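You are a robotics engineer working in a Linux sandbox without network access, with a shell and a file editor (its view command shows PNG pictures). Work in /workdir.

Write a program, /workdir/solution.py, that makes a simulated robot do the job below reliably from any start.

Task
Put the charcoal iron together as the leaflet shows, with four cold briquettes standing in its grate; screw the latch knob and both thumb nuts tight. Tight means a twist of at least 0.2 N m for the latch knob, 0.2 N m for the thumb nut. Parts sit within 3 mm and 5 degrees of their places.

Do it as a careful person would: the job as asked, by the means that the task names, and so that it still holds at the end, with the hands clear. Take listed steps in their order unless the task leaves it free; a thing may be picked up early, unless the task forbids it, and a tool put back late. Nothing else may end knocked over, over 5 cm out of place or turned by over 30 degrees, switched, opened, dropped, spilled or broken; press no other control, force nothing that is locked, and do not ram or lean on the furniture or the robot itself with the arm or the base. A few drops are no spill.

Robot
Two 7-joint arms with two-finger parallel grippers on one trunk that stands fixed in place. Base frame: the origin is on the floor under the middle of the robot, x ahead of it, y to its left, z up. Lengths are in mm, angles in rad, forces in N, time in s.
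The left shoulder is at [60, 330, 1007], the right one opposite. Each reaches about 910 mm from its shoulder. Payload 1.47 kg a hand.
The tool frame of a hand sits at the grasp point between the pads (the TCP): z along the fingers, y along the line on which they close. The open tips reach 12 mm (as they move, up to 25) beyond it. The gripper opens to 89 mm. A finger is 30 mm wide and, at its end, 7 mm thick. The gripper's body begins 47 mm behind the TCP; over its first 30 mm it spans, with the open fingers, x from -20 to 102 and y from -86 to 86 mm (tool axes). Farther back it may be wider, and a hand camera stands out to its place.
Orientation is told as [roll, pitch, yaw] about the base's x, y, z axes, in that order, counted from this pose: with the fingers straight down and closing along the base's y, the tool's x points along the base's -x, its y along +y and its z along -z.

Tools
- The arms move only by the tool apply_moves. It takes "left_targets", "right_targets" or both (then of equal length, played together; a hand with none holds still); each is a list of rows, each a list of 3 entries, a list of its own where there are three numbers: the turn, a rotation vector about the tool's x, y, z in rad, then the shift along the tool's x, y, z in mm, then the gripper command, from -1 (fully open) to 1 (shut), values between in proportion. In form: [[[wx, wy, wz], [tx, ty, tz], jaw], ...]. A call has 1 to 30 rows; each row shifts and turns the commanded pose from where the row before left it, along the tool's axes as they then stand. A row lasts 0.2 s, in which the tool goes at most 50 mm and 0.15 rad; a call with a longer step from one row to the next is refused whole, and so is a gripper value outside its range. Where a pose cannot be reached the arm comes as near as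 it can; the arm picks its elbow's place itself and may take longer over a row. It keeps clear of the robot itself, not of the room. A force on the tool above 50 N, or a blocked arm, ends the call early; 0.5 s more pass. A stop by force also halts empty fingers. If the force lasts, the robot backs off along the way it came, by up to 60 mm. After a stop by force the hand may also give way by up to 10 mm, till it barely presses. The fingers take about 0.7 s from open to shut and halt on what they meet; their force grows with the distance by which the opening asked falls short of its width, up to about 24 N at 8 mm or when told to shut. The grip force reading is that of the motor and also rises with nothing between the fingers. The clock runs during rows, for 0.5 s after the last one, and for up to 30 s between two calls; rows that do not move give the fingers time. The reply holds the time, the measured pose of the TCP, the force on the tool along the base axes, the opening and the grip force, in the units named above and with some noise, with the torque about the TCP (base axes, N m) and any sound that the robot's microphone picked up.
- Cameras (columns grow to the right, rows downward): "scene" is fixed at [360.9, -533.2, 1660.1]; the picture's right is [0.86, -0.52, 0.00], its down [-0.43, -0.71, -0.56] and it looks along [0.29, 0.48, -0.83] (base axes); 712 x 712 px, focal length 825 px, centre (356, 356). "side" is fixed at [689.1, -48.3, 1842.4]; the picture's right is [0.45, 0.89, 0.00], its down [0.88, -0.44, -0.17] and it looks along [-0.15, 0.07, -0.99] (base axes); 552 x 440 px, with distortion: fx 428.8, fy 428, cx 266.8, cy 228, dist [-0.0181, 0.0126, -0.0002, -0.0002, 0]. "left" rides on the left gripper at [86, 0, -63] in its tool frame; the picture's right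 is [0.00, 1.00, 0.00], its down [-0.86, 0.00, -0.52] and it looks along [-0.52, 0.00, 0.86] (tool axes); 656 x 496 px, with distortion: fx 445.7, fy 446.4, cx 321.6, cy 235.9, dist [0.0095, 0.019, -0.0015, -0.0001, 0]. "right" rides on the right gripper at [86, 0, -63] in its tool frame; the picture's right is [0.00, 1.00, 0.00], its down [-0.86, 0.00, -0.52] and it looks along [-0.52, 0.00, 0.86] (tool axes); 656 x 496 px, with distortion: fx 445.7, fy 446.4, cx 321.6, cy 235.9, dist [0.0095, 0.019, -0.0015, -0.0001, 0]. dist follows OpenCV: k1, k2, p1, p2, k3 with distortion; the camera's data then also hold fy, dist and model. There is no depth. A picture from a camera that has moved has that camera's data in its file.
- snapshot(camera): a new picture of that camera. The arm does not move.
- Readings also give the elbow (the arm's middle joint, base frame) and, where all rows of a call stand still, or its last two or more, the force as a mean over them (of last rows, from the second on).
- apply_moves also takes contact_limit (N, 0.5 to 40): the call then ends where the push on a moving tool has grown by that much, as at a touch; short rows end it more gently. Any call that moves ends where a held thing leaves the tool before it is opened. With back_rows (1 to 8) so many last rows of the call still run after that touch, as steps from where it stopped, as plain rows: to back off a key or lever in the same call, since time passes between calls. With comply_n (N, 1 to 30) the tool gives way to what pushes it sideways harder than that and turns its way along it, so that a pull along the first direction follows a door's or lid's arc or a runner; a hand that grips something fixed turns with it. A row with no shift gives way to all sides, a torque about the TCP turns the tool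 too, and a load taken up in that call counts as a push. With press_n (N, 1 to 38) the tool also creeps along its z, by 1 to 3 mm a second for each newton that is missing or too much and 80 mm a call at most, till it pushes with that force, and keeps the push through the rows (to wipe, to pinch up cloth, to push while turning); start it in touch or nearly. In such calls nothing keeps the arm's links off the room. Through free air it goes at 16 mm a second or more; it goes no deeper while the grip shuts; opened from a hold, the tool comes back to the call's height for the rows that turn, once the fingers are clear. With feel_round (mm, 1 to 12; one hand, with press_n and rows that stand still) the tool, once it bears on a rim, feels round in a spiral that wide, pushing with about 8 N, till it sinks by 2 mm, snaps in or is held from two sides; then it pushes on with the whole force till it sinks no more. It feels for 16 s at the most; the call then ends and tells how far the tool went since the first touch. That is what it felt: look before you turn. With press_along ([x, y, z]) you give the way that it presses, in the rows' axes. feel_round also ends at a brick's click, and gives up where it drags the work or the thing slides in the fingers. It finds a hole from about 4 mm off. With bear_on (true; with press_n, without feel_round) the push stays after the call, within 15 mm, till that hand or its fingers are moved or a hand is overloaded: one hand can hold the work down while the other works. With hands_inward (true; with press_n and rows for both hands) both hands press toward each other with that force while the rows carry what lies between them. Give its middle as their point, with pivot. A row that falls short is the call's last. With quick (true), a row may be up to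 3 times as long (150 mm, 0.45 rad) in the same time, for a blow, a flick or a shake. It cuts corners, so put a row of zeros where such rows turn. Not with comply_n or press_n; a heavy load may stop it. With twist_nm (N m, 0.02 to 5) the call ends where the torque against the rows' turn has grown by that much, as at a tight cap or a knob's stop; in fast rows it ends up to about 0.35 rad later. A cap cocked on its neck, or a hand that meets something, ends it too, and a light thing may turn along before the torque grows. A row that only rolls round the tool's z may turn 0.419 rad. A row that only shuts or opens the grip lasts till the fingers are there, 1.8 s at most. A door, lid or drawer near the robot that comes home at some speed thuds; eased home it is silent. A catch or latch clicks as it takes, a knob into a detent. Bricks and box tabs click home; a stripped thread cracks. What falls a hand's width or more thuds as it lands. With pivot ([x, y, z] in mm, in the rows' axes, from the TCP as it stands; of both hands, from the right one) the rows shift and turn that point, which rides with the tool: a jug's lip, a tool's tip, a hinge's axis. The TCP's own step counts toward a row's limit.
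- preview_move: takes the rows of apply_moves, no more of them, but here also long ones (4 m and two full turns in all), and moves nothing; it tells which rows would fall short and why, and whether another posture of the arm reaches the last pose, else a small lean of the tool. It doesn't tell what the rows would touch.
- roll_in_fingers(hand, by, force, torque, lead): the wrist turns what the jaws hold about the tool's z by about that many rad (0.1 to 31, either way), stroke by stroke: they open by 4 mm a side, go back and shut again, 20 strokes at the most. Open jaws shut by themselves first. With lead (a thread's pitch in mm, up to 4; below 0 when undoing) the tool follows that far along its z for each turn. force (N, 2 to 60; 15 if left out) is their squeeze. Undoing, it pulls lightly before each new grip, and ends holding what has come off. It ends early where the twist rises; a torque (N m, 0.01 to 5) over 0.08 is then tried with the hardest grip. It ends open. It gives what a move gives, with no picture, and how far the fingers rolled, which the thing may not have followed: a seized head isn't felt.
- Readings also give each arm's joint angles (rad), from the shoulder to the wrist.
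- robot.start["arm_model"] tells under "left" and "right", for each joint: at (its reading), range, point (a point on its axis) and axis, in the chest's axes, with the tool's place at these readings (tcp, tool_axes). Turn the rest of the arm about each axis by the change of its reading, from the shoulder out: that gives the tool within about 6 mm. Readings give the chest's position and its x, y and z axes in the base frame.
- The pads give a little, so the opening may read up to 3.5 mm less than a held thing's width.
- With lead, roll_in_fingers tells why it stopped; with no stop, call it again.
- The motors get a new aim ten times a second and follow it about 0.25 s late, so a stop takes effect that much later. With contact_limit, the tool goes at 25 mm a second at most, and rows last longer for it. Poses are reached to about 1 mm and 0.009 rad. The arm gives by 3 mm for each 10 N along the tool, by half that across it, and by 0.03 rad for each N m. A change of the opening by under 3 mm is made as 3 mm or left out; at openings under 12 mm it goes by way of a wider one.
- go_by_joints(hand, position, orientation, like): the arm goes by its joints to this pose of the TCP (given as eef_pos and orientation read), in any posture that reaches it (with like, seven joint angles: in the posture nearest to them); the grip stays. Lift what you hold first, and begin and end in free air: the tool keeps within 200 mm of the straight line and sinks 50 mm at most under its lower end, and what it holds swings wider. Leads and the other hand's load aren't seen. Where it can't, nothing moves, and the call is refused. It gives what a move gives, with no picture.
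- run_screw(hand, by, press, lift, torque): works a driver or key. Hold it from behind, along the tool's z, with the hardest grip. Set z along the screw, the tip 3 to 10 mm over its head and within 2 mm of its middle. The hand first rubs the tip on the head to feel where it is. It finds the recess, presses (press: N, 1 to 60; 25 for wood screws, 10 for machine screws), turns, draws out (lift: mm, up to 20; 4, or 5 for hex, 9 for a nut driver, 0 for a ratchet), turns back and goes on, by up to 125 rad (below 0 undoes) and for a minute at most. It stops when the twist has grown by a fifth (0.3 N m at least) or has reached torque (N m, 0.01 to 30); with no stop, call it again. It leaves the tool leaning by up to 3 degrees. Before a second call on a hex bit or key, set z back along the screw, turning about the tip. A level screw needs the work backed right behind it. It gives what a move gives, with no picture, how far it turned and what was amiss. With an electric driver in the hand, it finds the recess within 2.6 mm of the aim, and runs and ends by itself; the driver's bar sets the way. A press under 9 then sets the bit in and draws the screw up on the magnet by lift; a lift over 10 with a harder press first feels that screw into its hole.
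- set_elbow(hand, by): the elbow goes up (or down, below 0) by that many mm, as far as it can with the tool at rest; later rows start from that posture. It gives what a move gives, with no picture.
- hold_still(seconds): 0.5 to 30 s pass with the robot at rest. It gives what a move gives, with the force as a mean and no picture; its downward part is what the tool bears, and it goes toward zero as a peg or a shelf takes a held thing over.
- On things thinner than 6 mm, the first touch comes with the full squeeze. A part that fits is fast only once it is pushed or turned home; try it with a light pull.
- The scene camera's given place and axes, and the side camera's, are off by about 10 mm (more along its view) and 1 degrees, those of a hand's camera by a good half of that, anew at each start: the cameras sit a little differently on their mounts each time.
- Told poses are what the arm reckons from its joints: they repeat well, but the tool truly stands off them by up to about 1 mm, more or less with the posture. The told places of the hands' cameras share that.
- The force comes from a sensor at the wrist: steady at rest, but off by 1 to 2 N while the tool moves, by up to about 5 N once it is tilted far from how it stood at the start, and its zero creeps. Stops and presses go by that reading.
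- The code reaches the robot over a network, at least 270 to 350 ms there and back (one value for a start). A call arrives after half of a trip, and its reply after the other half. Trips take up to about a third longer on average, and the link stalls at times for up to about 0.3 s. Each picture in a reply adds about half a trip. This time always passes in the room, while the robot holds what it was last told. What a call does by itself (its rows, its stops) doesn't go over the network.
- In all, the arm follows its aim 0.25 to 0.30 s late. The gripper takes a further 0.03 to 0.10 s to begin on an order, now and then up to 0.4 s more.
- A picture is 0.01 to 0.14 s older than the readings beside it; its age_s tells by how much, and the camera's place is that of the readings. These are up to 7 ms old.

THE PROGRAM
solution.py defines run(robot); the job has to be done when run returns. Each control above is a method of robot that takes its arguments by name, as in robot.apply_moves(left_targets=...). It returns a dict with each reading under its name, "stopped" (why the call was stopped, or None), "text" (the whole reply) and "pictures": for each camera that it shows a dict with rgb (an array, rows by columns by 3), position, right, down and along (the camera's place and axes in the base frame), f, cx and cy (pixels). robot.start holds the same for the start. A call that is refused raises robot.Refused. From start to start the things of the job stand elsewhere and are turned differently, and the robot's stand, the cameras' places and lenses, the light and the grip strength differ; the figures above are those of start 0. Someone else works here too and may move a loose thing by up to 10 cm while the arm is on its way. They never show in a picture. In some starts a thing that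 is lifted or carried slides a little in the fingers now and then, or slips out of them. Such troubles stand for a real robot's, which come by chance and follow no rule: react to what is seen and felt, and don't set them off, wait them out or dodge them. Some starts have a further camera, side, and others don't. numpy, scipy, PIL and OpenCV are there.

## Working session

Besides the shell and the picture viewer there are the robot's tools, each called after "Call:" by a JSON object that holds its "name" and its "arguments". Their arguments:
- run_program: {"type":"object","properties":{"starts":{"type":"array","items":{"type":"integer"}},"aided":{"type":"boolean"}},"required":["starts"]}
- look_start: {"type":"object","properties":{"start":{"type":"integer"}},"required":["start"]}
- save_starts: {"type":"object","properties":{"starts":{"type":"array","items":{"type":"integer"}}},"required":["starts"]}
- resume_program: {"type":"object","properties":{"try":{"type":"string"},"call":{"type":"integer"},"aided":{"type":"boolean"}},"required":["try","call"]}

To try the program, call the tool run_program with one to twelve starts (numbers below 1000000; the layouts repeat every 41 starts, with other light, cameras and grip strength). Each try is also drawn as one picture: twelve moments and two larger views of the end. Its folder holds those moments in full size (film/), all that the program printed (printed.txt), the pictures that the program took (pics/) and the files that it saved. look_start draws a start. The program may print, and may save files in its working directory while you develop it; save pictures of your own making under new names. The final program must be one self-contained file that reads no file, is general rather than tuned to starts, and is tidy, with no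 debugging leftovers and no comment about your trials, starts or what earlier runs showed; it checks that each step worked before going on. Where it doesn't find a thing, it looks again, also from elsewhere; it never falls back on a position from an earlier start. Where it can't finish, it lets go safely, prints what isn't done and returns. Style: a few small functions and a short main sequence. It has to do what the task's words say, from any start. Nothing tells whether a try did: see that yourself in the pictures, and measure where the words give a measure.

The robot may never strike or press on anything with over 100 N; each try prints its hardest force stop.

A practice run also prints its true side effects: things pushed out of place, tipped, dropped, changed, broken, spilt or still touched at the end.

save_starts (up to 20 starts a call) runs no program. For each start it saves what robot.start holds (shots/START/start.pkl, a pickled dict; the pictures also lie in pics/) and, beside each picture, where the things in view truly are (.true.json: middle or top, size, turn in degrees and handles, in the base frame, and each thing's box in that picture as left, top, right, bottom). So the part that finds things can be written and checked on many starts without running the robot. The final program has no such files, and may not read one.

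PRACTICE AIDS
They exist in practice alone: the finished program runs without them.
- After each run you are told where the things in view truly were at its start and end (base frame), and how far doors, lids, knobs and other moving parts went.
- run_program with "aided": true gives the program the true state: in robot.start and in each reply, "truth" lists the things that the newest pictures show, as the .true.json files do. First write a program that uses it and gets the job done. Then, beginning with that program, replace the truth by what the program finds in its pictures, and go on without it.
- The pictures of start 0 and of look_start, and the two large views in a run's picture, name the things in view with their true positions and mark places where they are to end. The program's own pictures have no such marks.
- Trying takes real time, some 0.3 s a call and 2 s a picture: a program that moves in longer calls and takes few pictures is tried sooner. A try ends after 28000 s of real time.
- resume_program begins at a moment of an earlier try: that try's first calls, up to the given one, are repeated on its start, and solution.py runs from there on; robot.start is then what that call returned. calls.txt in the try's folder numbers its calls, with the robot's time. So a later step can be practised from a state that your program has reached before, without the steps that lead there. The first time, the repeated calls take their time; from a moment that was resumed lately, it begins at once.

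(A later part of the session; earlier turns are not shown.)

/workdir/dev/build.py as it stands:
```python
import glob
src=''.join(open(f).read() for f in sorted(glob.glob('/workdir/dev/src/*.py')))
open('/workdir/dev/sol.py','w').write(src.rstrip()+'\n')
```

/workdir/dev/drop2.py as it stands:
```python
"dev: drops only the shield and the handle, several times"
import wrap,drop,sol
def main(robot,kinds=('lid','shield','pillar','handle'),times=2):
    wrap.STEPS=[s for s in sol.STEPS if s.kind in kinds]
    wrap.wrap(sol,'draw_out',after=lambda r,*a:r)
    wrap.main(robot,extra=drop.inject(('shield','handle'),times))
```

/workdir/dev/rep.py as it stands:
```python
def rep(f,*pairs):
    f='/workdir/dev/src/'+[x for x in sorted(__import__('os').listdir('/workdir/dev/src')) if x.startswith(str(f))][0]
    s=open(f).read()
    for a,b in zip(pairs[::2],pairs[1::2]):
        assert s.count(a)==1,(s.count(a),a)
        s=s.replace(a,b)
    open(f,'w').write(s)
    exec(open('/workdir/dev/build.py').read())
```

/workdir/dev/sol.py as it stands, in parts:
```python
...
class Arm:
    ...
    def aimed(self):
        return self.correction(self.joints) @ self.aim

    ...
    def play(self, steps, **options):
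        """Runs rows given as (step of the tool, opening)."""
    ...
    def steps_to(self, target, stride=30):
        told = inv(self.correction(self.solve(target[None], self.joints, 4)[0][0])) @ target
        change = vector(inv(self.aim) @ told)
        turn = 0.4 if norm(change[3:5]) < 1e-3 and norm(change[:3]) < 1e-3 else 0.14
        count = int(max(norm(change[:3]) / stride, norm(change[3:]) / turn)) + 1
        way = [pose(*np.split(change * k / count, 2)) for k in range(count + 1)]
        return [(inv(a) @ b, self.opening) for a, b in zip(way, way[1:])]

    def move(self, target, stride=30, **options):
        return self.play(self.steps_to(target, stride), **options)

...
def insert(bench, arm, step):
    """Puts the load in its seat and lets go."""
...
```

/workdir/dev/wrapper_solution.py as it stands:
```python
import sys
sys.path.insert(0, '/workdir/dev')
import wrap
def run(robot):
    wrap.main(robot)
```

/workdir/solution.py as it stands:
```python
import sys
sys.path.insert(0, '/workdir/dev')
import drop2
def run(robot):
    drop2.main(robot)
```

```bash
cd /workdir/dev; python3 - <<'E'
from rep import rep
rep(8, "    arm.move(shift @ arm.aimed(), stride=4, press_n=8)\n", "    arm.play([(np.eye(4), 0)] * 6 + arm.steps_to(shift @ arm.aimed(), stride=5), press_n=8)\n")
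E
cd /workdir; cat dev/src/1_geometry.py dev/src/2_models.py
```

```text
"""Assembles the charcoal iron in the order of its leaflet.

Poses are 4 x 4 matrices in the base frame, lengths are in mm. Every part has a model made of
convex solids, which is fitted to the edges in the hand cameras' pictures and also serves to
plan grasps and paths that touch nothing else.
"""
import itertools
from collections import namedtuple
from functools import lru_cache

import cv2
import numpy as np
from numpy.linalg import inv, norm
from scipy.interpolate import CubicSpline
from scipy.ndimage import uniform_filter
from scipy.spatial import ConvexHull
from scipy.spatial.transform import Rotation


class Setback(Exception):
    """A step did not work and may be tried again."""


# ---------------------------------------------------------------- geometry

def pose(shift=(0, 0, 0), turn=(0, 0, 0)):
    matrix = np.eye(4)
    matrix[:3, :3] = Rotation.from_rotvec(turn).as_matrix()
    matrix[:3, 3] = shift
    return matrix


def poses(shifts, turns):
    matrices = np.tile(np.eye(4), (len(shifts), 1, 1))
    matrices[:, :3, :3], matrices[:, :3, 3] = Rotation.from_rotvec(turns).as_matrix(), shifts
    return matrices


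def frame(axes, origin):
    return pose(origin, Rotation.from_matrix(np.transpose(axes)).as_rotvec())


def at(x=0.0, y=0.0, z=0.0):
    return pose((x, y, z))


def spun(axis, degrees):
    return pose(turn=np.eye(3)["xyz".index(axis)] * np.radians(degrees))


def vector(matrix):
    """Shift and rotation vector of a pose."""
    return np.r_[matrix[:3, 3], Rotation.from_matrix(matrix[:3, :3]).as_rotvec()]


def moved(matrix, points):
    return points @ matrix[:3, :3].T + matrix[:3, 3]


def lean(matrix):
    """Degrees between a pose's z axis and the vertical."""
    return np.degrees(np.arccos(np.clip(matrix[2, 2], -1, 1)))


def heading(matrix):
    return np.degrees(np.arctan2(matrix[1, 0], matrix[0, 0]))


def ramp(value, low, high):
    return np.clip((value - low) / (high - low), 0, 1)


def apart(points, distance):
    """The indices of the points that are left if each one ousts the later ones near it."""
    kept = []
    for k, point in enumerate(points):
        if all(norm(point - points[other]) > distance for other in kept):
            kept.append(k)
    return kept


def circle(radius, x=0.0, y=0.0, corners=24):
    angle = np.arange(corners) * 2 * np.pi / corners
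    return np.c_[x + radius * np.cos(angle), y + radius * np.sin(angle)]


def prism(outline, bottom, top):
    return np.array([(x, y, z) for x, y in outline for z in (bottom, top)])


def box(x0, x1, y0, y1, z0, z1):
    return np.array(list(itertools.product((x0, x1), (y0, y1), (z0, z1))), float)


def lathe(profile, x=0.0):
    return np.array([(*point, z) for radius, z in profile for point in circle(radius, x)])


def rounded(length, width, radius):
    return np.concatenate([circle(radius, a * (length / 2 - radius), b * (width / 2 - radius))
                           for a in (1, -1) for b in (1, -1)])


def boat(stations, half_widths):
    x = np.linspace(stations[0], stations[-1], 20)
    y = CubicSpline(stations, half_widths)(x)
    return np.r_[np.c_[x, y], np.c_[x, -y]]


def skin(corners, spacing):
    """Points about that far apart on the surface of a convex solid."""
    points = []
    for triangle in corners[ConvexHull(corners).simplices]:
        steps = int(2 * np.ptp(triangle, axis=0).max() / spacing) + 1
        a, b = np.tril_indices(steps + 1)
        points.append(np.c_[steps - a, a - b, b] / steps @ triangle)
    points = np.concatenate(points)
    return np.r_[corners, points[np.unique(np.round(points / spacing), axis=0, return_index=True)[1]]]


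BRASS, DARK, BROWN, STEEL, WOOD, PAPER = range(6)
EDGE = np.dtype([("point", float, 3), ("along", float, 3), ("faces", float, (2, 3)),
                 ("length", float), ("colour", int), ("solid", int)])


class Shape:
    """Convex solids as (colour, corners), with round holes as (radius, x, y, z, facing)."""

    def __init__(self, solids, holes=(), spacing=3.0):
        hulls = [ConvexHull(corners) for _, corners in solids]
        planes = [np.unique(hull.equations.round(4), axis=0) for hull in hulls]
        self.planes = np.concatenate(planes)
        self.first = np.cumsum([0] + [len(p) for p in planes[:-1]])
        self.colours = np.array([colour for colour, _ in solids])
        self.solids = [hull.points[hull.vertices] for hull in hulls]
        self.corners = np.concatenate(self.solids)
        self.middle = (self.corners.min(0) + self.corners.max(0)) / 2
        self.radius = norm(self.corners - self.middle, axis=1).max()
        edges = np.array([(*edge, self.colours[k], k) for k, hull in enumerate(hulls)
                          for edge in self._hull_edges(hull, spacing)], EDGE)
        rims = [((x + radius * c, y + radius * s, z), (-s, c, 0), [(0, 0, facing)] * 2, radius / 2, 0, -1)
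                for radius, x, y, z, facing in holes for c, s in circle(1, corners=12)]
        self.edges = np.r_[edges[~self._seams(edges)], np.array(rims, EDGE)]

    @staticmethod
    def _hull_edges(hull, spacing):
        for face, neighbours in enumerate(hull.neighbors):
            for k, other in enumerate(neighbours):
                normals = hull.equations[[face, other], :3]
                if other > face and normals[0] @ normals[1] < 0.99999:
                    a, b = hull.points[np.delete(hull.simplices[face], k)]
                    length = norm(b - a)
                    count = max(1, round(length / spacing))
                    for i in range(count):
                        yield a + (b - a) * (i + 0.5) / count, (b - a) / length, normals, length / count

    def _seams(self, edges):
        """Which edges only mark where one solid runs on into another."""
        across = edges["faces"][:, 0] - edges["faces"][:, 1]
        across *= 0.3 / norm(across, axis=1, keepdims=True)
        inside = edges["point"] - 0.05 * edges["faces"].sum(1)
        foreign = np.arange(len(self.first)) != edges["solid"][:, None]
        return (((self.gaps(inside + across) < 0) | (self.gaps(inside - across) < 0)) & foreign).any(1)

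    def gaps(self, points):
        """How far each point lies outside each solid, below 0 when inside."""
        return np.maximum.reduceat(points @ self.planes[:, :3].T + self.planes[:, 3], self.first, 1)

    def entries(self, eye, points, swell=-0.03):
        """Where the ray from the eye (0) to each point (1) enters each solid; inf for a miss."""
        near = self.planes[:, :3] @ eye + self.planes[:, 3] - swell
        far = points @ self.planes[:, :3].T + self.planes[:, 3] - swell
        crossing = near / (near - far + 1e-12)
        enter = np.maximum.reduceat(np.where(far < near, crossing, 0), self.first, 1)
        leave = np.minimum.reduceat(np.where(far < near, 9, crossing), self.first, 1)
        return np.where(enter < leave, enter, np.inf)

    def seen_from(self, eye):
        """The edges that show from a point, and which of them are outlines."""
        edges = self.edges
        front = np.einsum("nij,nj->ni", edges["faces"], eye - edges["point"]) > 0
        sharp = (edges["faces"][:, 0] * edges["faces"][:, 1]).sum(1) < 0.75
        outline = front[:, 0] != front[:, 1]
        shown = outline | (front[:, 0] & (sharp | (edges["solid"] < 0)))
        shown[shown] = self.entries(eye, edges["point"][shown]).min(1) > 0.997
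        return edges[shown], outline[shown]

# ---------------------------------------------------------------- the parts and the hand

CAMERA = pose((86.7, -0.7, -62.8), np.radians((-24.42, -24.42, 87.53)))
TABLE, TABLE_FRONT, BOARD_THICKNESS = 740.0, -235.0, 12.0
RIM, LID_THICKNESS = 70.0, 3.0
NOSE_STUD, REAR_PIN, LID_STUDS, STUD_TOP = 89.0, -119.9, (-95.5, 34.5), 98.0
RINGS = (-74.2, -38.2, 33.8, 69.8)


def stud(x, radius, bottom, top):
    return lathe([(radius, bottom), (radius, top - 1), (radius - 1, top)], x)


def board_shape():
    pegs = [lathe([(4, 0), (4, 12)]) + (x, -118, 0) for x in (-125, -65)]
    rails = [box(x - 5, x + 5, 22, 68, 0, 9) for x in (242, 338)]
    return Shape([(WOOD, box(-430, 430, -160, 160, -BOARD_THICKNESS, 0))] + [(BROWN, rest) for rest in pegs + rails], spacing=8)


def body_shape():
    stations = (-126.6, -50, 0, 50, 90, 123.7)
    widths = np.array((58.8, 62.8, 58.5, 44.1, 24.3, 1.9))
    width = CubicSpline(stations, widths)

    def wall(profile, side):
        return np.array([(x, side * (width(x) - inset), z) for x, z in profile for inset in (0, 5.55)])

    def block(*ends):
        return np.array([(x, side * width(x), z) for x in ends for side in (1, -1) for z in (8, RIM)])

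    teeth = -99.5 + 16 * np.arange(11)
    profiles = [[(x - 8, 8), (x + 8, 8), (x - 8, 61), (x + 8, 61), (x - 2.25, RIM), (x + 2.25, RIM)] for x in teeth]
    profiles += [[(-114.1, 8), (-114.1, RIM), (-107.5, 8), (-107.5, 61)],
                 [(68.5, 8), (68.5, 61), (74.25, RIM), (90, RIM), (90, 8)], [(90, 8), (90, RIM), (106.5, 8), (106.5, RIM)]]
    brass = [prism(boat((-127.7, *stations[1:-1], 124.5), widths + 1), 0, 10), block(-126.6, -114.1),
             block(106.5, 123.7), stud(NOSE_STUD, 4, 8, 85), stud(REAR_PIN, 3, RIM, 80)]
    return Shape([(BRASS, solid) for solid in brass + [wall(p, side) for p in profiles for side in (1, -1)]])


def lid_shape():
    plate = prism(boat((-127.1, -50, 0, 50, 90, 127.6), (60.4, 64, 59.8, 45.9, 26.5, 1.4)), 0, LID_THICKNESS)
    bead = prism(boat((-124.2, -50, 0, 50, 90, 121.4), (56.4, 60, 55.8, 41.9, 22.5, 0.3)), LID_THICKNESS, 3.3)
    solids = [(BRASS, plate), (BRASS, bead), (BRASS, lathe([(12, 3), (12, 16)], np.mean(LID_STUDS)))]
    for x in LID_STUDS:
        solids += [(BRASS, lathe([(8, 3), (8, 16)], x)), (STEEL, stud(x, 4, 16, STUD_TOP))]
    return Shape(solids, [(4.6, NOSE_STUD, 0, 3.4, 1), (3.8, REAR_PIN, 0, 3.4, 1)])


def grate_shape():
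    plate = prism(boat((-93.4, -30, 20, 60, 93.5), (53.3, 55.6, 51.2, 40, 24.5)), 3, 8)
    solids = [plate, box(-13.7, 9.3, -5.7, 5.7, 8, 45.3)] + [lathe([(17, 8), (17, 13)], x) for x in RINGS]
    vents = [(4.9, -80.2 + 19 * k, side * (36 if k < 7 else 31), 8, 1) for k in range(8) for side in (1, -1)]
    return Shape([(DARK, solid) for solid in solids], vents + [(15.6, x, 0, 13, 1) for x in RINGS])


def bar_shape(colour, length, width, corner, height):
    return Shape([(colour, prism(rounded(length, width, corner), 0, height))],
                 [(4.55, x, 0, z, facing) for x in (-65, 65) for z, facing in ((0, -1), (height, 1))])


def turned_shape(sections, bore, *ends):
    return Shape([(colour, lathe(profile)) for colour, profile in sections],
                 [(bore, 0, 0, z, 1 if z else -1) for z in ends], spacing=2.5)


SHAPES = {
    "board": board_shape(),
    "leaflet": Shape([(PAPER, moved(at(z=9.5) @ spun("x", -31), box(-210, 210, 0, 1, 0, 297)))], spacing=8),
    "body": body_shape(),
    "lid": lid_shape(),
    "grate": grate_shape(),
    "shield": bar_shape(STEEL, 160, 50, 18, 3),
    "handle": bar_shape(BROWN, 164, 28, 12, 22),
    "briquette": turned_shape([(DARK, [(12.6, 0), (13.6, 0.9), (14, 2), (14, 38), (13.6, 39.1), (12.6, 40)])], 3.5, 0, 40),
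    "knob": turned_shape([(BRASS, [(8.6, 0), (8.6, 11.7), (4.7, 18)]),
                          (BROWN, [(4.7, 18), (13.8, 21), (13.8, 33), (4.7, 37)])], 4.2, 0),
    "pillar": turned_shape([(BRASS, [(9.9, 0), (9.9, 4.7), (7.8, 7.5)]), (BRASS, [(7.8, 37.5), (9.9, 40.3), (9.9, 45)]),
                            (BRASS, [(7.8, 7.5), (9.3, 15), (10, 22.5), (9.3, 30), (7.8, 37.5)])], 4.1, 0, 45),
    "nut": turned_shape([(BRASS, [(7, 0), (7, 4.5)]), (BRASS, [(13.5, 4.5), (13.5, 14)])], 3.8, 0, 14),
}


def tip(width):
    """How far the finger tips reach beyond the TCP."""
    return np.sqrt(55 ** 2 - (width / 2 - 8.5) ** 2) - 29.7


def finger_solids(width):
    out, back = 55 - 0.15 * width, -63 - 0.16 * width
    linkage = [(x, y, z) for x in (-12, 12) for y, z in ((3, -37), (18, -37), (out, back), (out, -85), (0, -85))]
    solids = [box(-15.5, 15.5, 0, 7.5, -40, 0), box(-8, 8, 0, 14, -45, -12), np.array(linkage)]
    return [(solid + (0, width / 2, tip(width))) * (1, side, 1) for solid in solids for side in (1, -1)]


@lru_cache(None)
def fingers(width):
    return Shape([(DARK, solid) for solid in finger_solids(width)], spacing=50)


@lru_cache(None)
def hand_points(width):
    """Points all over the hand, its camera and the wrist, in the tool frame."""
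    palm = np.r_[box(-24, 24, -50, 50, -50, -45), box(-37, 37, -50, 50, -150, -145)]
    camera = np.r_[moved(CAMERA, box(-13, 13, -9, 17, -30, -4)), box(30, 40, -10, 10, -128, -116)]
    solids = finger_solids(width) + [camera, box(-59, -30, -25, 25, -118, -81), palm, lathe([(42, -270), (42, -150)])]
    spacings = [3.5] * 4 + [6] * 4 + [8, 20]
    return np.concatenate([skin(*pair) for pair in zip(solids, spacings)]).astype(np.float32)


class Thing:
    """A part, or another thing on the table, and where it is taken to be."""

    def __init__(self, kind, place):
        self.kind, self.shape, self.pose = kind, SHAPES[kind], place
        self.loose, self.step, self.done = kind not in ("board", "leaflet", "body"), None, False
        self._drawn = None, None

    def middle(self):
        return moved(self.pose, self.shape.middle)

    def tops(self):
        """The cells of a room that the thing covers, and its height in each."""
        if self._drawn[0] is not self.pose:
            cells = Room.cells(moved(self.pose, self.shape.corners))
            window = tuple(slice(axis.min(), axis.max() + 2) for axis in cells)
            x, y = np.mgrid[window]
            ground = moved(inv(self.pose), np.c_[x.ravel(), y.ravel(), 0 * x.ravel()] + Room.CORNER)
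            eye = moved(inv(self.pose), self.middle() * (1, 1, 0) + (0, 0, 1e6))
            depths = [self.shape.entries(eye, part, 0).min(1) for part in np.array_split(ground, 20)]
            self._drawn = self.pose, (window, 1e6 * (1 - np.concatenate(depths).reshape(x.shape)))
        return self._drawn[1]


class Room:
    """How high the table and the things on it stand, millimetre by millimetre."""
    CORNER, SIZE = np.array([0, -900, 0]), (1300, 1800)

    def __init__(self, table, things):
        self.table = table
        self.heights = {0: np.full(self.SIZE, table, np.float32)}
        for thing in things:
            window, tops = thing.tops()
            self.heights[0][window] = np.maximum(self.heights[0][window], tops[:self.SIZE[0] - window[0].start])

    @classmethod
    def cells(cls, points):
        return tuple(np.clip((points[..., k] - (cls.CORNER[k] - 0.5)).astype(np.int32), 0, cls.SIZE[k] - 2) for k in (0, 1))

    def height(self, points, margin=0):
        """The greatest height within a margin of each point."""
        if margin not in self.heights:
            disc = cv2.getStructuringElement(cv2.MORPH_ELLIPSE, (5, 5))
            self.heights[margin] = cv2.dilate(self.heights[0], disc, iterations=margin // 2)
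        return self.heights[margin][self.cells(points)]

    def gaps(self, poses, points, margin):
        """For each pose, how far its points could sink before one comes within the margin of something."""
        gaps = []
        for some in np.array_split(np.asarray(poses, np.float32).reshape(-1, 4, 4), np.size(poses) // 3200 + 1):
            placed = points.astype(np.float32) @ some[:, :3, :3].transpose(0, 2, 1) + some[:, None, :3, 3]
            gaps.append((placed[..., 2] - self.height(placed, margin)).min(1))
        return np.concatenate(gaps)
```

```bash
cd /workdir; cat dev/src/3_vision.py dev/src/4_finding.py
```

```text
# ---------------------------------------------------------------- fitting models to pictures

WOOD_HUE = 0.19, 0.31
VIEW_SPREAD = np.array([0.1, 0.1, 0.1, 4e-4, 4e-4, 4e-4])
SIZE_SPREAD = 0.012
UNIT = 4096


def colour_maps(rgb, cast):
    """Contrast channels and each pixel's likeness to each material, in parts of UNIT; and the cast left on the wood."""
    smooth = cv2.GaussianBlur(rgb.astype(np.float32), (0, 0), 0.9)
    red, green, blue = np.log(smooth + 14).transpose(2, 0, 1)
    redness, yellowness = red - green - cast[0], green - blue - cast[1]
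    dimness = np.percentile(green, 80) - green
    glare = ramp(smooth[..., 1], 232, 246) * ramp(redness, 0.06, 0.03)
    brass = np.maximum(ramp(yellowness - 0.9 * redness, 0.25, 0.4), 0.8 * glare)
    dark = ramp(dimness, 0.55, 0.9) * ramp(yellowness, 0.36, 0.22)
    brown = ramp(redness - 0.55 * yellowness, 0.06, 0.13) * ramp(redness, 0.13, 0.2)
    steel = ramp(yellowness, 0.14, 0.07) * ramp(redness, -0.08, -0.04) * (1 - dark)
    wood = ramp(yellowness, 0.17, 0.24) * (1 - brass) * (1 - brown) * (1 - dark)
    paper = ramp(dimness, 0.3, 0.1) * ramp(yellowness, 0.25, 0.18)
    contrast = np.dstack([(smooth.mean(2) / 255) ** 0.7, 1.5 * redness, 0.7 * yellowness])
    cast = [np.median(np.r_[hue[wood > 0.5] - usual, 0]) for hue, usual in zip((redness, yellowness), WOOD_HUE)]
    return (UNIT * contrast).astype(np.int16), (UNIT * np.stack([brass, dark, brown, steel, wood, paper])).astype(np.int16), cast


def sample(image, pixels):
    pixels = np.ascontiguousarray(pixels, np.float32)
    return cv2.remap(image, pixels, None, cv2.INTER_LINEAR, borderMode=cv2.BORDER_REPLICATE) / np.float32(UNIT)


class View:
    """One picture of a hand camera."""

    def __init__(self, arm, picture):
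        self.arm, self.joints, self.width = arm, arm.joints, arm.width
        self.focal = np.array([picture["f"], picture.get("fy", picture["f"])])
        self.centre = np.array([picture["cx"], picture["cy"]])
        lens = np.c_[np.r_[np.diag(self.focal), [[0, 0]]], [*self.centre, 1]]
        rgb = cv2.undistort(picture["rgb"], lens, np.array(picture.get("dist", np.zeros(5)), float))
        self.size = np.array(rgb.shape[1::-1])
        arm.cast = arm.cast or colour_maps(rgb, (0, 0))[2]
        self.contrast, self.materials, _ = colour_maps(rgb, arm.cast)
        self.told = frame([picture["right"], picture["down"], picture["along"]], picture["position"])
        self.update()

    def update(self):
        """Works the arm's present calibration into the poses of tool and camera."""
        self.tool = self.arm.correction(self.joints) @ self.told @ inv(CAMERA)
        self.pose = self.tool @ self.arm.camera()
        self.fingers = fingers(round(self.width)), self.tool

    def project(self, local):
        return local[..., :2] / np.maximum(local[..., 2:], 1) * self.focal + self.centre

    def shows(self, points, screens):
        """Which points lie in the picture, clear of the fingers and of (shape, pose) screens."""
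        local = moved(inv(self.pose), points)
        pixels = self.project(local)
        shown = (local[:, 2] > 45) & (pixels > 9).all(1) & (pixels < self.size - 9).all(1)
        eye = self.pose[:3, 3]
        depths = norm(points - eye, axis=1)
        rays = (points - eye) / depths[:, None]
        for shape, place in (self.fingers, *screens):
            toward = moved(place, shape.middle) - eye
            close = shown & ((rays @ toward) ** 2 > toward @ toward - (shape.radius + 2) ** 2)
            if close.any():
                back = inv(place)
                entries = shape.entries(moved(back, eye), moved(back, points[close]), 0.7).min(1)
                shown[close] = (1 - entries) * depths[close] < 2.5
        return shown

    def uncovered(self, screens):
        """The pixels that show neither the fingers nor one of the screens."""
        mask = np.pad(np.full(self.size[::-1] - 20, UNIT, np.int16), 10)
        for shape, place in (self.fingers, *screens):
            for solid in shape.solids:
                points = moved(inv(self.pose) @ place, solid)
                if points[:, 2].max() > 45:
                    pixels = np.clip(self.project(points), -9000, 9000).astype(np.int32)
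                    cv2.fillConvexPoly(mask, cv2.convexHull(pixels), 0)
        return cv2.erode(mask, np.ones((5, 5)))

    def strange_edges(self, screens):
        """How near each pixel is to an edge that belongs to none of the screens."""
        slopes = [cv2.Sobel(self.contrast, cv2.CV_32F, *order) / UNIT for order in ((1, 0), (0, 1))]
        edges = ramp(norm(slopes, axis=(0, 3)), 0.08, 0.4)
        for shape, place in screens:
            for pixel in self.project(self.contours(shape, place, screens)[1]):
                cv2.circle(edges, pixel.astype(int), 4, 0, -1)
        return UNIT * cv2.GaussianBlur(cv2.dilate(edges, np.ones((3, 3))), (0, 0), 2)

    def contours(self, shape, place, screens):
        """Visible edges, their points as the camera has them, outward normals and lengths in pixels."""
        local = inv(self.pose) @ place
        edges, outline = shape.seen_from(inv(local)[:3, 3])
        shown = self.shows(moved(place, edges["point"]), screens)
        edges, outline = edges[shown], outline[shown]
        points = moved(local, edges["point"])
        pixels = self.project(points)
        along = self.project(points + 0.1 * edges["along"] @ local[:3, :3].T) - pixels
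        outward = self.project(points + 0.1 * edges["faces"].sum(1) @ local[:3, :3].T) - pixels
        scale = norm(along, axis=1) + 1e-9
        normals = np.c_[-along[:, 1], along[:, 0]] / scale[:, None]
        normals *= np.where((normals * outward).sum(1) < 0, -1, 1)[:, None]
        return np.where(outline, edges["colour"], -1), points, normals, 10 * scale * edges["length"]

    def responses(self, colours, pixels, normals, blur):
        """For each edge at each of its pixels: the contrast across it, and how well the colours suit."""
        pixels, normals = pixels.astype(np.float32), normals[:, None].astype(np.float32)
        strength = norm(sample(self.contrast, pixels + blur * normals) - sample(self.contrast, pixels - blur * normals), axis=2)
        fitting = np.full_like(strength, 0.55)
        for colour in set(colours) - {-1}:
            inside, outside = (sample(self.materials[colour], (pixels + step * normals)[colours == colour]) for step in (-3, 3))
            fitting[colours == colour] = (0.3 + 0.7 * inside) * (1 - 0.6 * outside)
        return strength, fitting

    def match(self, shape, place, screens, reach):
        """For each visible edge: its point, normal, offset to the edge found, weight and length."""
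        colours, points, normals, lengths = self.contours(shape, place, screens)
        if not len(points):
            return points, normals, lengths, lengths, lengths
        lines = self.project(points)[:, None] + normals[:, None] * np.arange(-reach - 1, reach + 2)[:, None]
        strength, fitting = self.responses(colours, lines, normals, 1)
        before, here, after = strength[:, :-2], strength[:, 1:-1], strength[:, 2:]
        steps = np.arange(-reach, reach + 1)
        merit = (here >= np.maximum(before, after)) * here / (here + 0.08) * fitting[:, 1:-1]
        best = np.arange(len(points)), (merit * np.exp(-0.5 * (steps / reach) ** 2)).argmax(1)
        bend = np.minimum(before[best] + after[best] - 2 * here[best], -1e-6)
        offsets = steps[best[1]] + np.clip(0.5 * (before[best] - after[best]) / bend, -0.5, 0.5)
        weights = ramp(here[best], 0.015, 0.06) * (merit[best] > 0) * ramp(fitting[:, 1:-1][best], 0, 0.6)
        return points, normals, offsets, weights, np.minimum(lengths, 12)

    def equations(self, shape, place, screens, reach, size_spread=0.0):
        """Normal equations of the edge offsets for a small move of the shape in the camera's frame.

        A shape whose size is in doubt may seem nearer or further than it is.
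        """
        points, normals, offsets, weights, lengths = self.match(shape, place, screens, reach)
        outward = (normals * (self.project(points) - self.centre)).sum(1)
        slope = np.c_[normals * self.focal, -outward] / points[:, 2:]
        rows = np.c_[slope, np.cross(points, slope)]
        weights = weights * lengths / 25 / (1 + (offsets / (0.3 * reach)) ** 2) * min(1, 4 / reach)
        matrix = rows.T @ (rows * weights[:, None])
        nearer = size_spread * np.r_[moved(inv(self.pose) @ place, shape.middle), 0, 0, 0]
        trust = inv(np.eye(6) + matrix @ (np.diag(VIEW_SPREAD ** 2) + np.outer(nearer, nearer)))
        return trust @ matrix, trust @ rows.T @ (weights * offsets)


def adjoint(matrix):
    """Carries a small move, as shift and turn, out of a pose's own frame."""
    turn = matrix[:3, :3]
    return np.block([[turn, np.cross(matrix[:3, 3], turn.T).T], [np.zeros((3, 3)), turn]])


def spreads(across, up, tilt, turn):
    """Standard deviations of a pose, from millimetres and degrees."""
    return np.r_[across, across, up, np.radians([tilt, tilt, turn])]


def fit(shape, place, views, screens, reaches, spread, axes=np.eye(4)):
    """The pose near a given one that suits the views best; the spread is told along the axes."""
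    centre = at(*moved(place, shape.middle)) @ pose(turn=vector(axes)[3:])
    start = inv(centre) @ place
    change = np.zeros(6)
    for reach in reaches:
        matrix, side = np.diag(spread ** -2.0), -change / spread ** 2
        for view in views:
            lever = adjoint(inv(view.pose) @ centre @ at(*change[:3]))
            rows, offsets = view.equations(shape, place, screens, reach, SIZE_SPREAD)
            matrix, side = matrix + lever.T @ rows @ lever, side + lever.T @ offsets
        step = np.linalg.solve(matrix, side)
        change = np.r_[change[:3] + step[:3], vector(pose(turn=step[3:]) @ pose(turn=change[3:]))[3:]]
        place = centre @ pose(change[:3], change[3:]) @ start
    return place


def support(shape, place, views, screens, strictly=False):
    """The share of the shape's visible edges that the views bear out; strictly, that of its ends has to keep up."""
    found, expected = np.zeros(2), np.array([40.0, 20.0])
    for view in views:
        points, normals, offsets, weights, lengths = view.match(shape, place, screens, 3)
        lengthwise = view.project(points + place[:3, 0] @ view.pose[:3, :3]) - view.project(points)
        lengths = np.c_[lengths, lengths * (lengthwise * normals).sum(1) ** 2 / (lengthwise ** 2).sum(1)]
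        found += (weights * np.exp(-0.5 * (offsets / 1.1) ** 2)) @ lengths
        expected += lengths.sum(0)
    whole, ends = found / expected
    return min(whole, 1.3 * ends) if strictly else whole


def screens_for(things, *left_out):
    return [(thing.shape, thing.pose) for thing in things if thing not in left_out]


def calibrate(arms, things, views, reaches):
    """Fits the cameras' mounts, the joints' offsets and the poses of the things all together."""
    spread = np.r_[np.tile(np.r_[[5] * 3, [0.01] * 3, [0.004] * 6], len(arms)), np.tile(spreads(30, 30, 3, 10), len(things))]
    for reach in reaches:
        matrix, side = np.diag(spread ** -2.0), np.zeros(len(spread))
        side[:12 * len(arms)] = -np.concatenate([arm.calibration for arm in arms]) / spread[:12 * len(arms)] ** 2
        for view, (k, thing) in itertools.product(views, enumerate(things)):
            rows, offsets = view.equations(thing.shape, thing.pose, screens_for(things, thing), reach)
            _, pivots, axes = (array[0] for array in view.arm.chain(view.joints))
            twists = np.c_[np.cross(pivots, axes), axes][:6].T
            lever = np.c_[-np.eye(6), -adjoint(inv(view.pose)) @ twists, adjoint(inv(view.pose) @ thing.pose)]
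            used = np.r_[12 * arms.index(view.arm) + np.arange(12), 12 * len(arms) + 6 * k + np.arange(6)]
            matrix[np.ix_(used, used)] += lever.T @ rows @ lever
            side[used] += lever.T @ offsets
        steps = np.linalg.solve(matrix, side)
        for arm, step in zip(arms, steps[:12 * len(arms)].reshape(-1, 12)):
            arm.calibration += step
        for thing, step in zip(things, steps[12 * len(arms):].reshape(-1, 6)):
            thing.pose = thing.pose @ pose(step[:3], step[3:])
        for view in views:
            view.update()

# ---------------------------------------------------------------- finding things

CELL, SURE = 4, 0.5
GRID = np.stack(np.mgrid[150:1000:CELL, -780:700:CELL], -1).astype(float)
ROUND_PARTS = {"briquette": 4, "knob": 1, "pillar": 2, "nut": 2}
TWO_ENDED = "briquette", "pillar", "shield", "handle"
SLICES = {"board": (WOOD, -1, 0), "body": (BRASS, 40, 40), "lid": (BRASS, 1, 3), "grate": (DARK, 6, 8),
          "shield": (STEEL, 1, 12), "handle": (BROWN, 11, 15), "briquette": (DARK, 20, 3),
          "knob": (BROWN, 27, 6), "pillar": (BRASS, 22, 3), "nut": (BRASS, 7, 3)}


def top_view(views, images, level, screens):
    """For each cell of the grid at that height, the mean of what the views' images hold there."""
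    points = np.dstack([GRID, np.full(GRID.shape[:2], level)])
    total, count = np.full(GRID.shape[:2], 0.1), 1.5
    for view, image in zip(views, images):
        pixels = view.project(moved(inv(view.pose), points))
        shown = sample(view.uncovered(screens), pixels)
        total, count = total + shown * sample(image, pixels), count + shown
    return (total / count).astype(np.float32)


@lru_cache(None)
def template(kind, tilt):
    """Weights on the grid for the rim of a slice through the part, against the ground around it."""
    (material, height, _), shape = SLICES[kind], SHAPES[kind]
    reach = int(shape.radius / CELL) + 6
    x, y = np.mgrid[-reach:reach + 1, -reach:reach + 1] * CELL
    points = moved(at(z=height) @ spun("y", -tilt), np.c_[x.ravel(), y.ravel(), 0 * x.ravel()])
    gaps = shape.gaps(points)[:, shape.colours == material].min(1).reshape(x.shape)
    inside = (gaps < 0) & (cv2.distanceTransform((gaps < 0).astype(np.uint8), cv2.DIST_L2, 3) < 7)
    around = (gaps > 3) & (gaps < 13)
    return (inside / inside.sum() - around / around.sum()).astype(np.float32)


def likely_places(kind, views, level, screens, count):
    """Level poses where a slice through the part suits the top view best."""
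    material, height, above = SLICES[kind]
    shape, seen = SHAPES[kind], top_view(views, [view.materials[material] for view in views], level + above, screens)
    attitudes = [(0, yaw) for yaw in np.arange(0, 180 if kind == "board" else 360, 450 / shape.radius)]
    if kind in ROUND_PARTS:
        attitudes = [(0, 0)] + [(90, yaw) for yaw in range(0, 180, 30)]
    turns, scores = [spun("z", yaw) @ spun("y", tilt) @ at(z=-height) for tilt, yaw in attitudes], []
    for tilt, yaw in attitudes:
        plain = template(kind, tilt)
        turn = cv2.getRotationMatrix2D((len(plain) // 2, len(plain) // 2), yaw, 1)
        scores.append(cv2.filter2D(seen, -1, cv2.warpAffine(plain, turn, plain.shape)))
    best, which = np.max(scores, 0), np.argmax(scores, 0)
    peaks = np.argwhere((best == cv2.dilate(best, np.ones((7, 7)))) & (best > 0.12))
    peaks = sorted(map(tuple, peaks), key=lambda peak: -best[peak])[:count]
    return [at(*GRID[peak], level + above) @ turns[which[peak]] for peak in peaks]


def climb(merit, places, random):
    """Improves many poses by chance steps, dropping the worse ones as it goes. Gives the rest, best first."""
    merits = merit(places)
    for keep, stride in ((10000, 3), (5000, 3), (3000, 2), (2000, 1.5), (1000, 1), (1000, 0.5)):
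        best = np.argsort(-merits)[:keep]
        places, merits = places[best], merits[best]
        for _ in range(15):
            tried = places @ poses(random.normal(0, 2.4 * stride, (keep, 3)), stride * random.normal(0, (0.07, 0.05, 0.03), (keep, 3)))
            gained = merit(tried)
            places[gained > merits], merits = tried[gained > merits], np.maximum(merits, gained)
    return places[np.argsort(-merits)]


def leaning_places(kind, views, table, screens):
    """Poses at any height and slant where a long part's colour and upper edges suit the views best."""
    (material, height, _), weights, edges = SLICES[kind], template(kind, 0), SHAPES[kind].edges
    colours, outlines = (np.dstack([top_view(views, images, table + CELL * k, []) * (k > 0) for k in range(45)])
                         for images in ([view.materials[material] for view in views], [view.strange_edges(screens) for view in views]))
    cells, rim = np.argwhere(weights)[::5], edges["point"][edges["faces"][..., 2].max(1) > 0.7] - (0, 0, height)
    spots, rim = CELL * np.c_[cells - len(weights) // 2, 0 * cells[:, 0]], rim[::len(rim) // 120 + 1]
    corner = np.r_[GRID[0, 0], table]

    def look_up(volume, points, places):
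        indices = (points @ places[:, :3, :3].transpose(0, 2, 1) + places[:, None, :3, 3] - corner) / CELL + 0.5
        return volume.take(np.ravel_multi_index(indices.astype(int).T, volume.shape, mode="clip").T)

    def merit(places):
        return np.concatenate([5 * look_up(colours, spots, some) @ weights[tuple(cells.T)] + look_up(outlines, rim, some).mean(1)
                               for some in np.array_split(places, len(places) // 500)])

    random, odds = np.random.default_rng(0), uniform_filter(outlines, (15, 15, 5)).ravel().astype(float) ** 4
    middles = np.c_[np.unravel_index(random.choice(odds.size, 30000, p=odds / odds.sum()), outlines.shape)]
    turns = Rotation.from_euler("ZYX", random.uniform(-1, 1, (30000, 3)) * (np.pi, 0.6, 0.6)).as_rotvec()
    found = climb(merit, poses(corner + CELL * middles, turns), random) @ at(z=-height)
    return found[apart(found[:, :3, 3], 20)[:10]]


def nearest_views(point, views, screens, count):
    """The closest views that show a point."""
    showing = [view for view in views if view.shows(point[None], screens)[0]]
    return sorted(showing, key=lambda view: norm(view.pose[:3, 3] - point))[:count]


def odd_places(kind, views, others, room):
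    """Where a part may have come to lie by a fall: a round one in or on the iron, a long one leaning on anything."""
    shape, screens = SHAPES[kind], screens_for(others)
    if kind in ROUND_PARTS:
        return [body.pose @ at(x, y, room.height(moved(body.pose, np.array([x, y, 0]))) - body.pose[2, 3])
                for body in others if body.kind == "body" for x in range(-105, 106, 35) for y in (-35, 0, 35)]
    return [fit(shape, place, nearest_views(place[:3, 3], views, [], 5), screens, (20, 16, 12, 9, 7, 5), spreads(15, 15, 20, 15))
            for place in leaning_places(kind, views, room.table, screens)]


def variants(kind, place):
    """Poses to try at a likely place: the ways a round part stands, leans or lies, or small turns."""
    if kind not in ROUND_PARTS:
        return [place @ spun("z", yaw) for yaw in range(-6, 7, 2)]
    pivot, tilts = at(z=SLICES[kind][1]), [(0, 360), (30, 60), (60, 45), (90, 20)] + [(180, 360)] * (kind not in TWO_ENDED)
    return [at(*(place @ pivot)[:3, 3]) @ spun("z", yaw) @ spun("y", tilt) @ inv(pivot)
            for tilt, step in tilts for yaw in range(0, 360, step)]


def scan(kind, place, views, screens, room):
    """Slides a pose over the ground to where its edges best meet those of the views. Gives the score and the pose."""
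    shape, shifts = SHAPES[kind], np.mgrid[-20:21:2, -20:21:2, :1].reshape(3, -1).T.astype(np.float32)
    if kind in ROUND_PARTS:
        corners = moved(place, shape.corners[::3])[:, None] + shifts
        shifts[:, 2] = (room.height(corners) - corners[..., 2]).max(0)
    scores, expected = 0 * shifts[:, 0], 40
    for view in views:
        contours = view.contours(shape, place, screens)
        colours, points, normals, lengths = (array[::len(array) // 50 + 1] for array in contours)
        if len(points):
            strength, fitting = view.responses(colours, view.project(points[:, None] + shifts @ view.pose[:3, :3]), normals, 2)
            scores, expected = scores + lengths @ (strength / (strength + 0.08) * fitting), expected + lengths.sum()
    return scores.max() / expected, at(*shifts[scores.argmax()]) @ place


def best_fit(kind, place, views, screens, room, tries=4):
    """The pose near a likely place that the views bear out best, and its support."""
    shape = SHAPES[kind]
    scanned = sorted((scan(kind, guess, views, screens, room) for guess in variants(kind, place)), key=lambda pair: -pair[0])
    guesses = [place, *(guess for _, guess in scanned[:tries])]
    fitted = [fit(shape, guess, views, screens, (9, 7, 5, 4, 3, 3), spreads(5, 4, 12, 12)) for guess in guesses]
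    return max(((support(shape, guess, views, screens, kind not in ROUND_PARTS), guess) for guess in fitted), key=lambda pair: pair[0])


def settled(kind, place, views, screens, room):
    """Sets a part that nearly stands upright or lies flat exactly so; others stay as they were fitted."""
    shape, is_round = SHAPES[kind], kind in ROUND_PARTS
    if kind in TWO_ENDED and place[2, 2] < 0:
        place = place @ upended(shape)
    if lean(place) < (25 if is_round else 3):
        attitude = spun("z", heading(place))
    elif is_round and lean(place) > 165:
        attitude = spun("y", 180)
    elif is_round and abs(lean(place) - 90) < 6:
        attitude = spun("z", heading(place @ spun("y", -90))) @ spun("y", 90)
    else:
        return place
    level = at(*moved(place, shape.middle)) @ attitude @ at(*-shape.middle)
    gap = room.gaps(level, shape.corners, 0)[0]
    level = at(z=-gap) @ level if abs(gap) < 3 and kind != "grate" else level
    level = fit(shape, level, views, screens, (5, 4, 3), spreads(2, 0.1, 0.05, 2))
    leans = 12 < lean(place) < 25 and support(shape, place, views, screens) > support(shape, level, views, screens) + 0.04
    return place if leans else level


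def upended(shape):
    return at(*shape.middle) @ spun("y", 180) @ at(*-shape.middle)


def possible(shape, place, others):
    """Whether a part can lie there: not in front of the table, and not inside something else."""
    core = moved(place, (shape.edges["point"] + shape.middle) / 2)
    inside = [other.shape.gaps(moved(inv(other.pose), core)).min(1) < -1.5 for other in others]
    return np.any(inside, 0).mean() < 0.1 and moved(inv(others[0].pose), core)[:, 1].mean() > TABLE_FRONT


def rated_places(kind, places, views, others, room, tries=4):
    """The possible poses that the places lead to, as (support, pose)."""
    shape, screens = SHAPES[kind], screens_for(others)
    for place in places:
        near = nearest_views(moved(place, shape.middle) + (0, 0, 10), views, screens, 5)
        if len(near) > 1:
            quality, place = best_fit(kind, place, near, screens, room, tries)
            place = settled(kind, place, near, screens, room)
            if possible(shape, place, others):
                yield quality, place


def candidates(kind, count, views, others, room, hunches=(), fallen=False):
    """Up to so many places apart from one another that look like the part, as (support, pose), best first."""
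    def best():
        rated.sort(key=lambda pair: -pair[0])
        return [rated[k] for k in apart([moved(place, SHAPES[kind].middle) for _, place in rated], 18)[:count]]

    covering = screens_for(thing for thing in others if thing.kind != "board")
    places = [*hunches, *likely_places(kind, views, room.table + BOARD_THICKNESS, covering, 2 * count + 3)]
    rated = list(rated_places(kind, places, views, others, room))
    if fallen and views and sum(quality > SURE for quality, _ in best()) < count:
        rated += rated_places(kind, odd_places(kind, views, others, room), views, others, room, 36)
    return best()


def leaflet_place(board, views, screens):
    """Where the leaflet stands behind the board."""
    shape, foot = SHAPES["leaflet"], board @ at(0, 225, -BOARD_THICKNESS)
    guesses = [foot @ at(x, y) @ spun("z", yaw) for x in (-30, 0, 30) for y in range(-40, 41, 16) for yaw in (-8, -3, 3, 8)]
    views = sorted(views, key=lambda view: -len(view.contours(shape, foot, screens)[0]))[:4]
    guesses = [fit(shape, guess, views, screens, (20, 12, 8, 4), spreads(20, 1, 0.2, 5)) for guess in guesses]
    return max(guesses, key=lambda guess: support(shape, guess, views, screens))
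```

```bash
cd /workdir; python3 dev/build.py; cp dev/wrapper_solution.py solution.py; cp dev/sol.py dev/sol_039.py; python3 -c "import sys; sys.path.insert(0,'dev'); import wrap; print('ok')"; df -h /workdir | tail -1; free -m
```

```text
ok
/dev/vda        252G  8.7G   73G  11% /
               total        used        free      shared  buff/cache   available
Mem:            3984         425        3414          13         396        3559
Swap:              0           0           0
```

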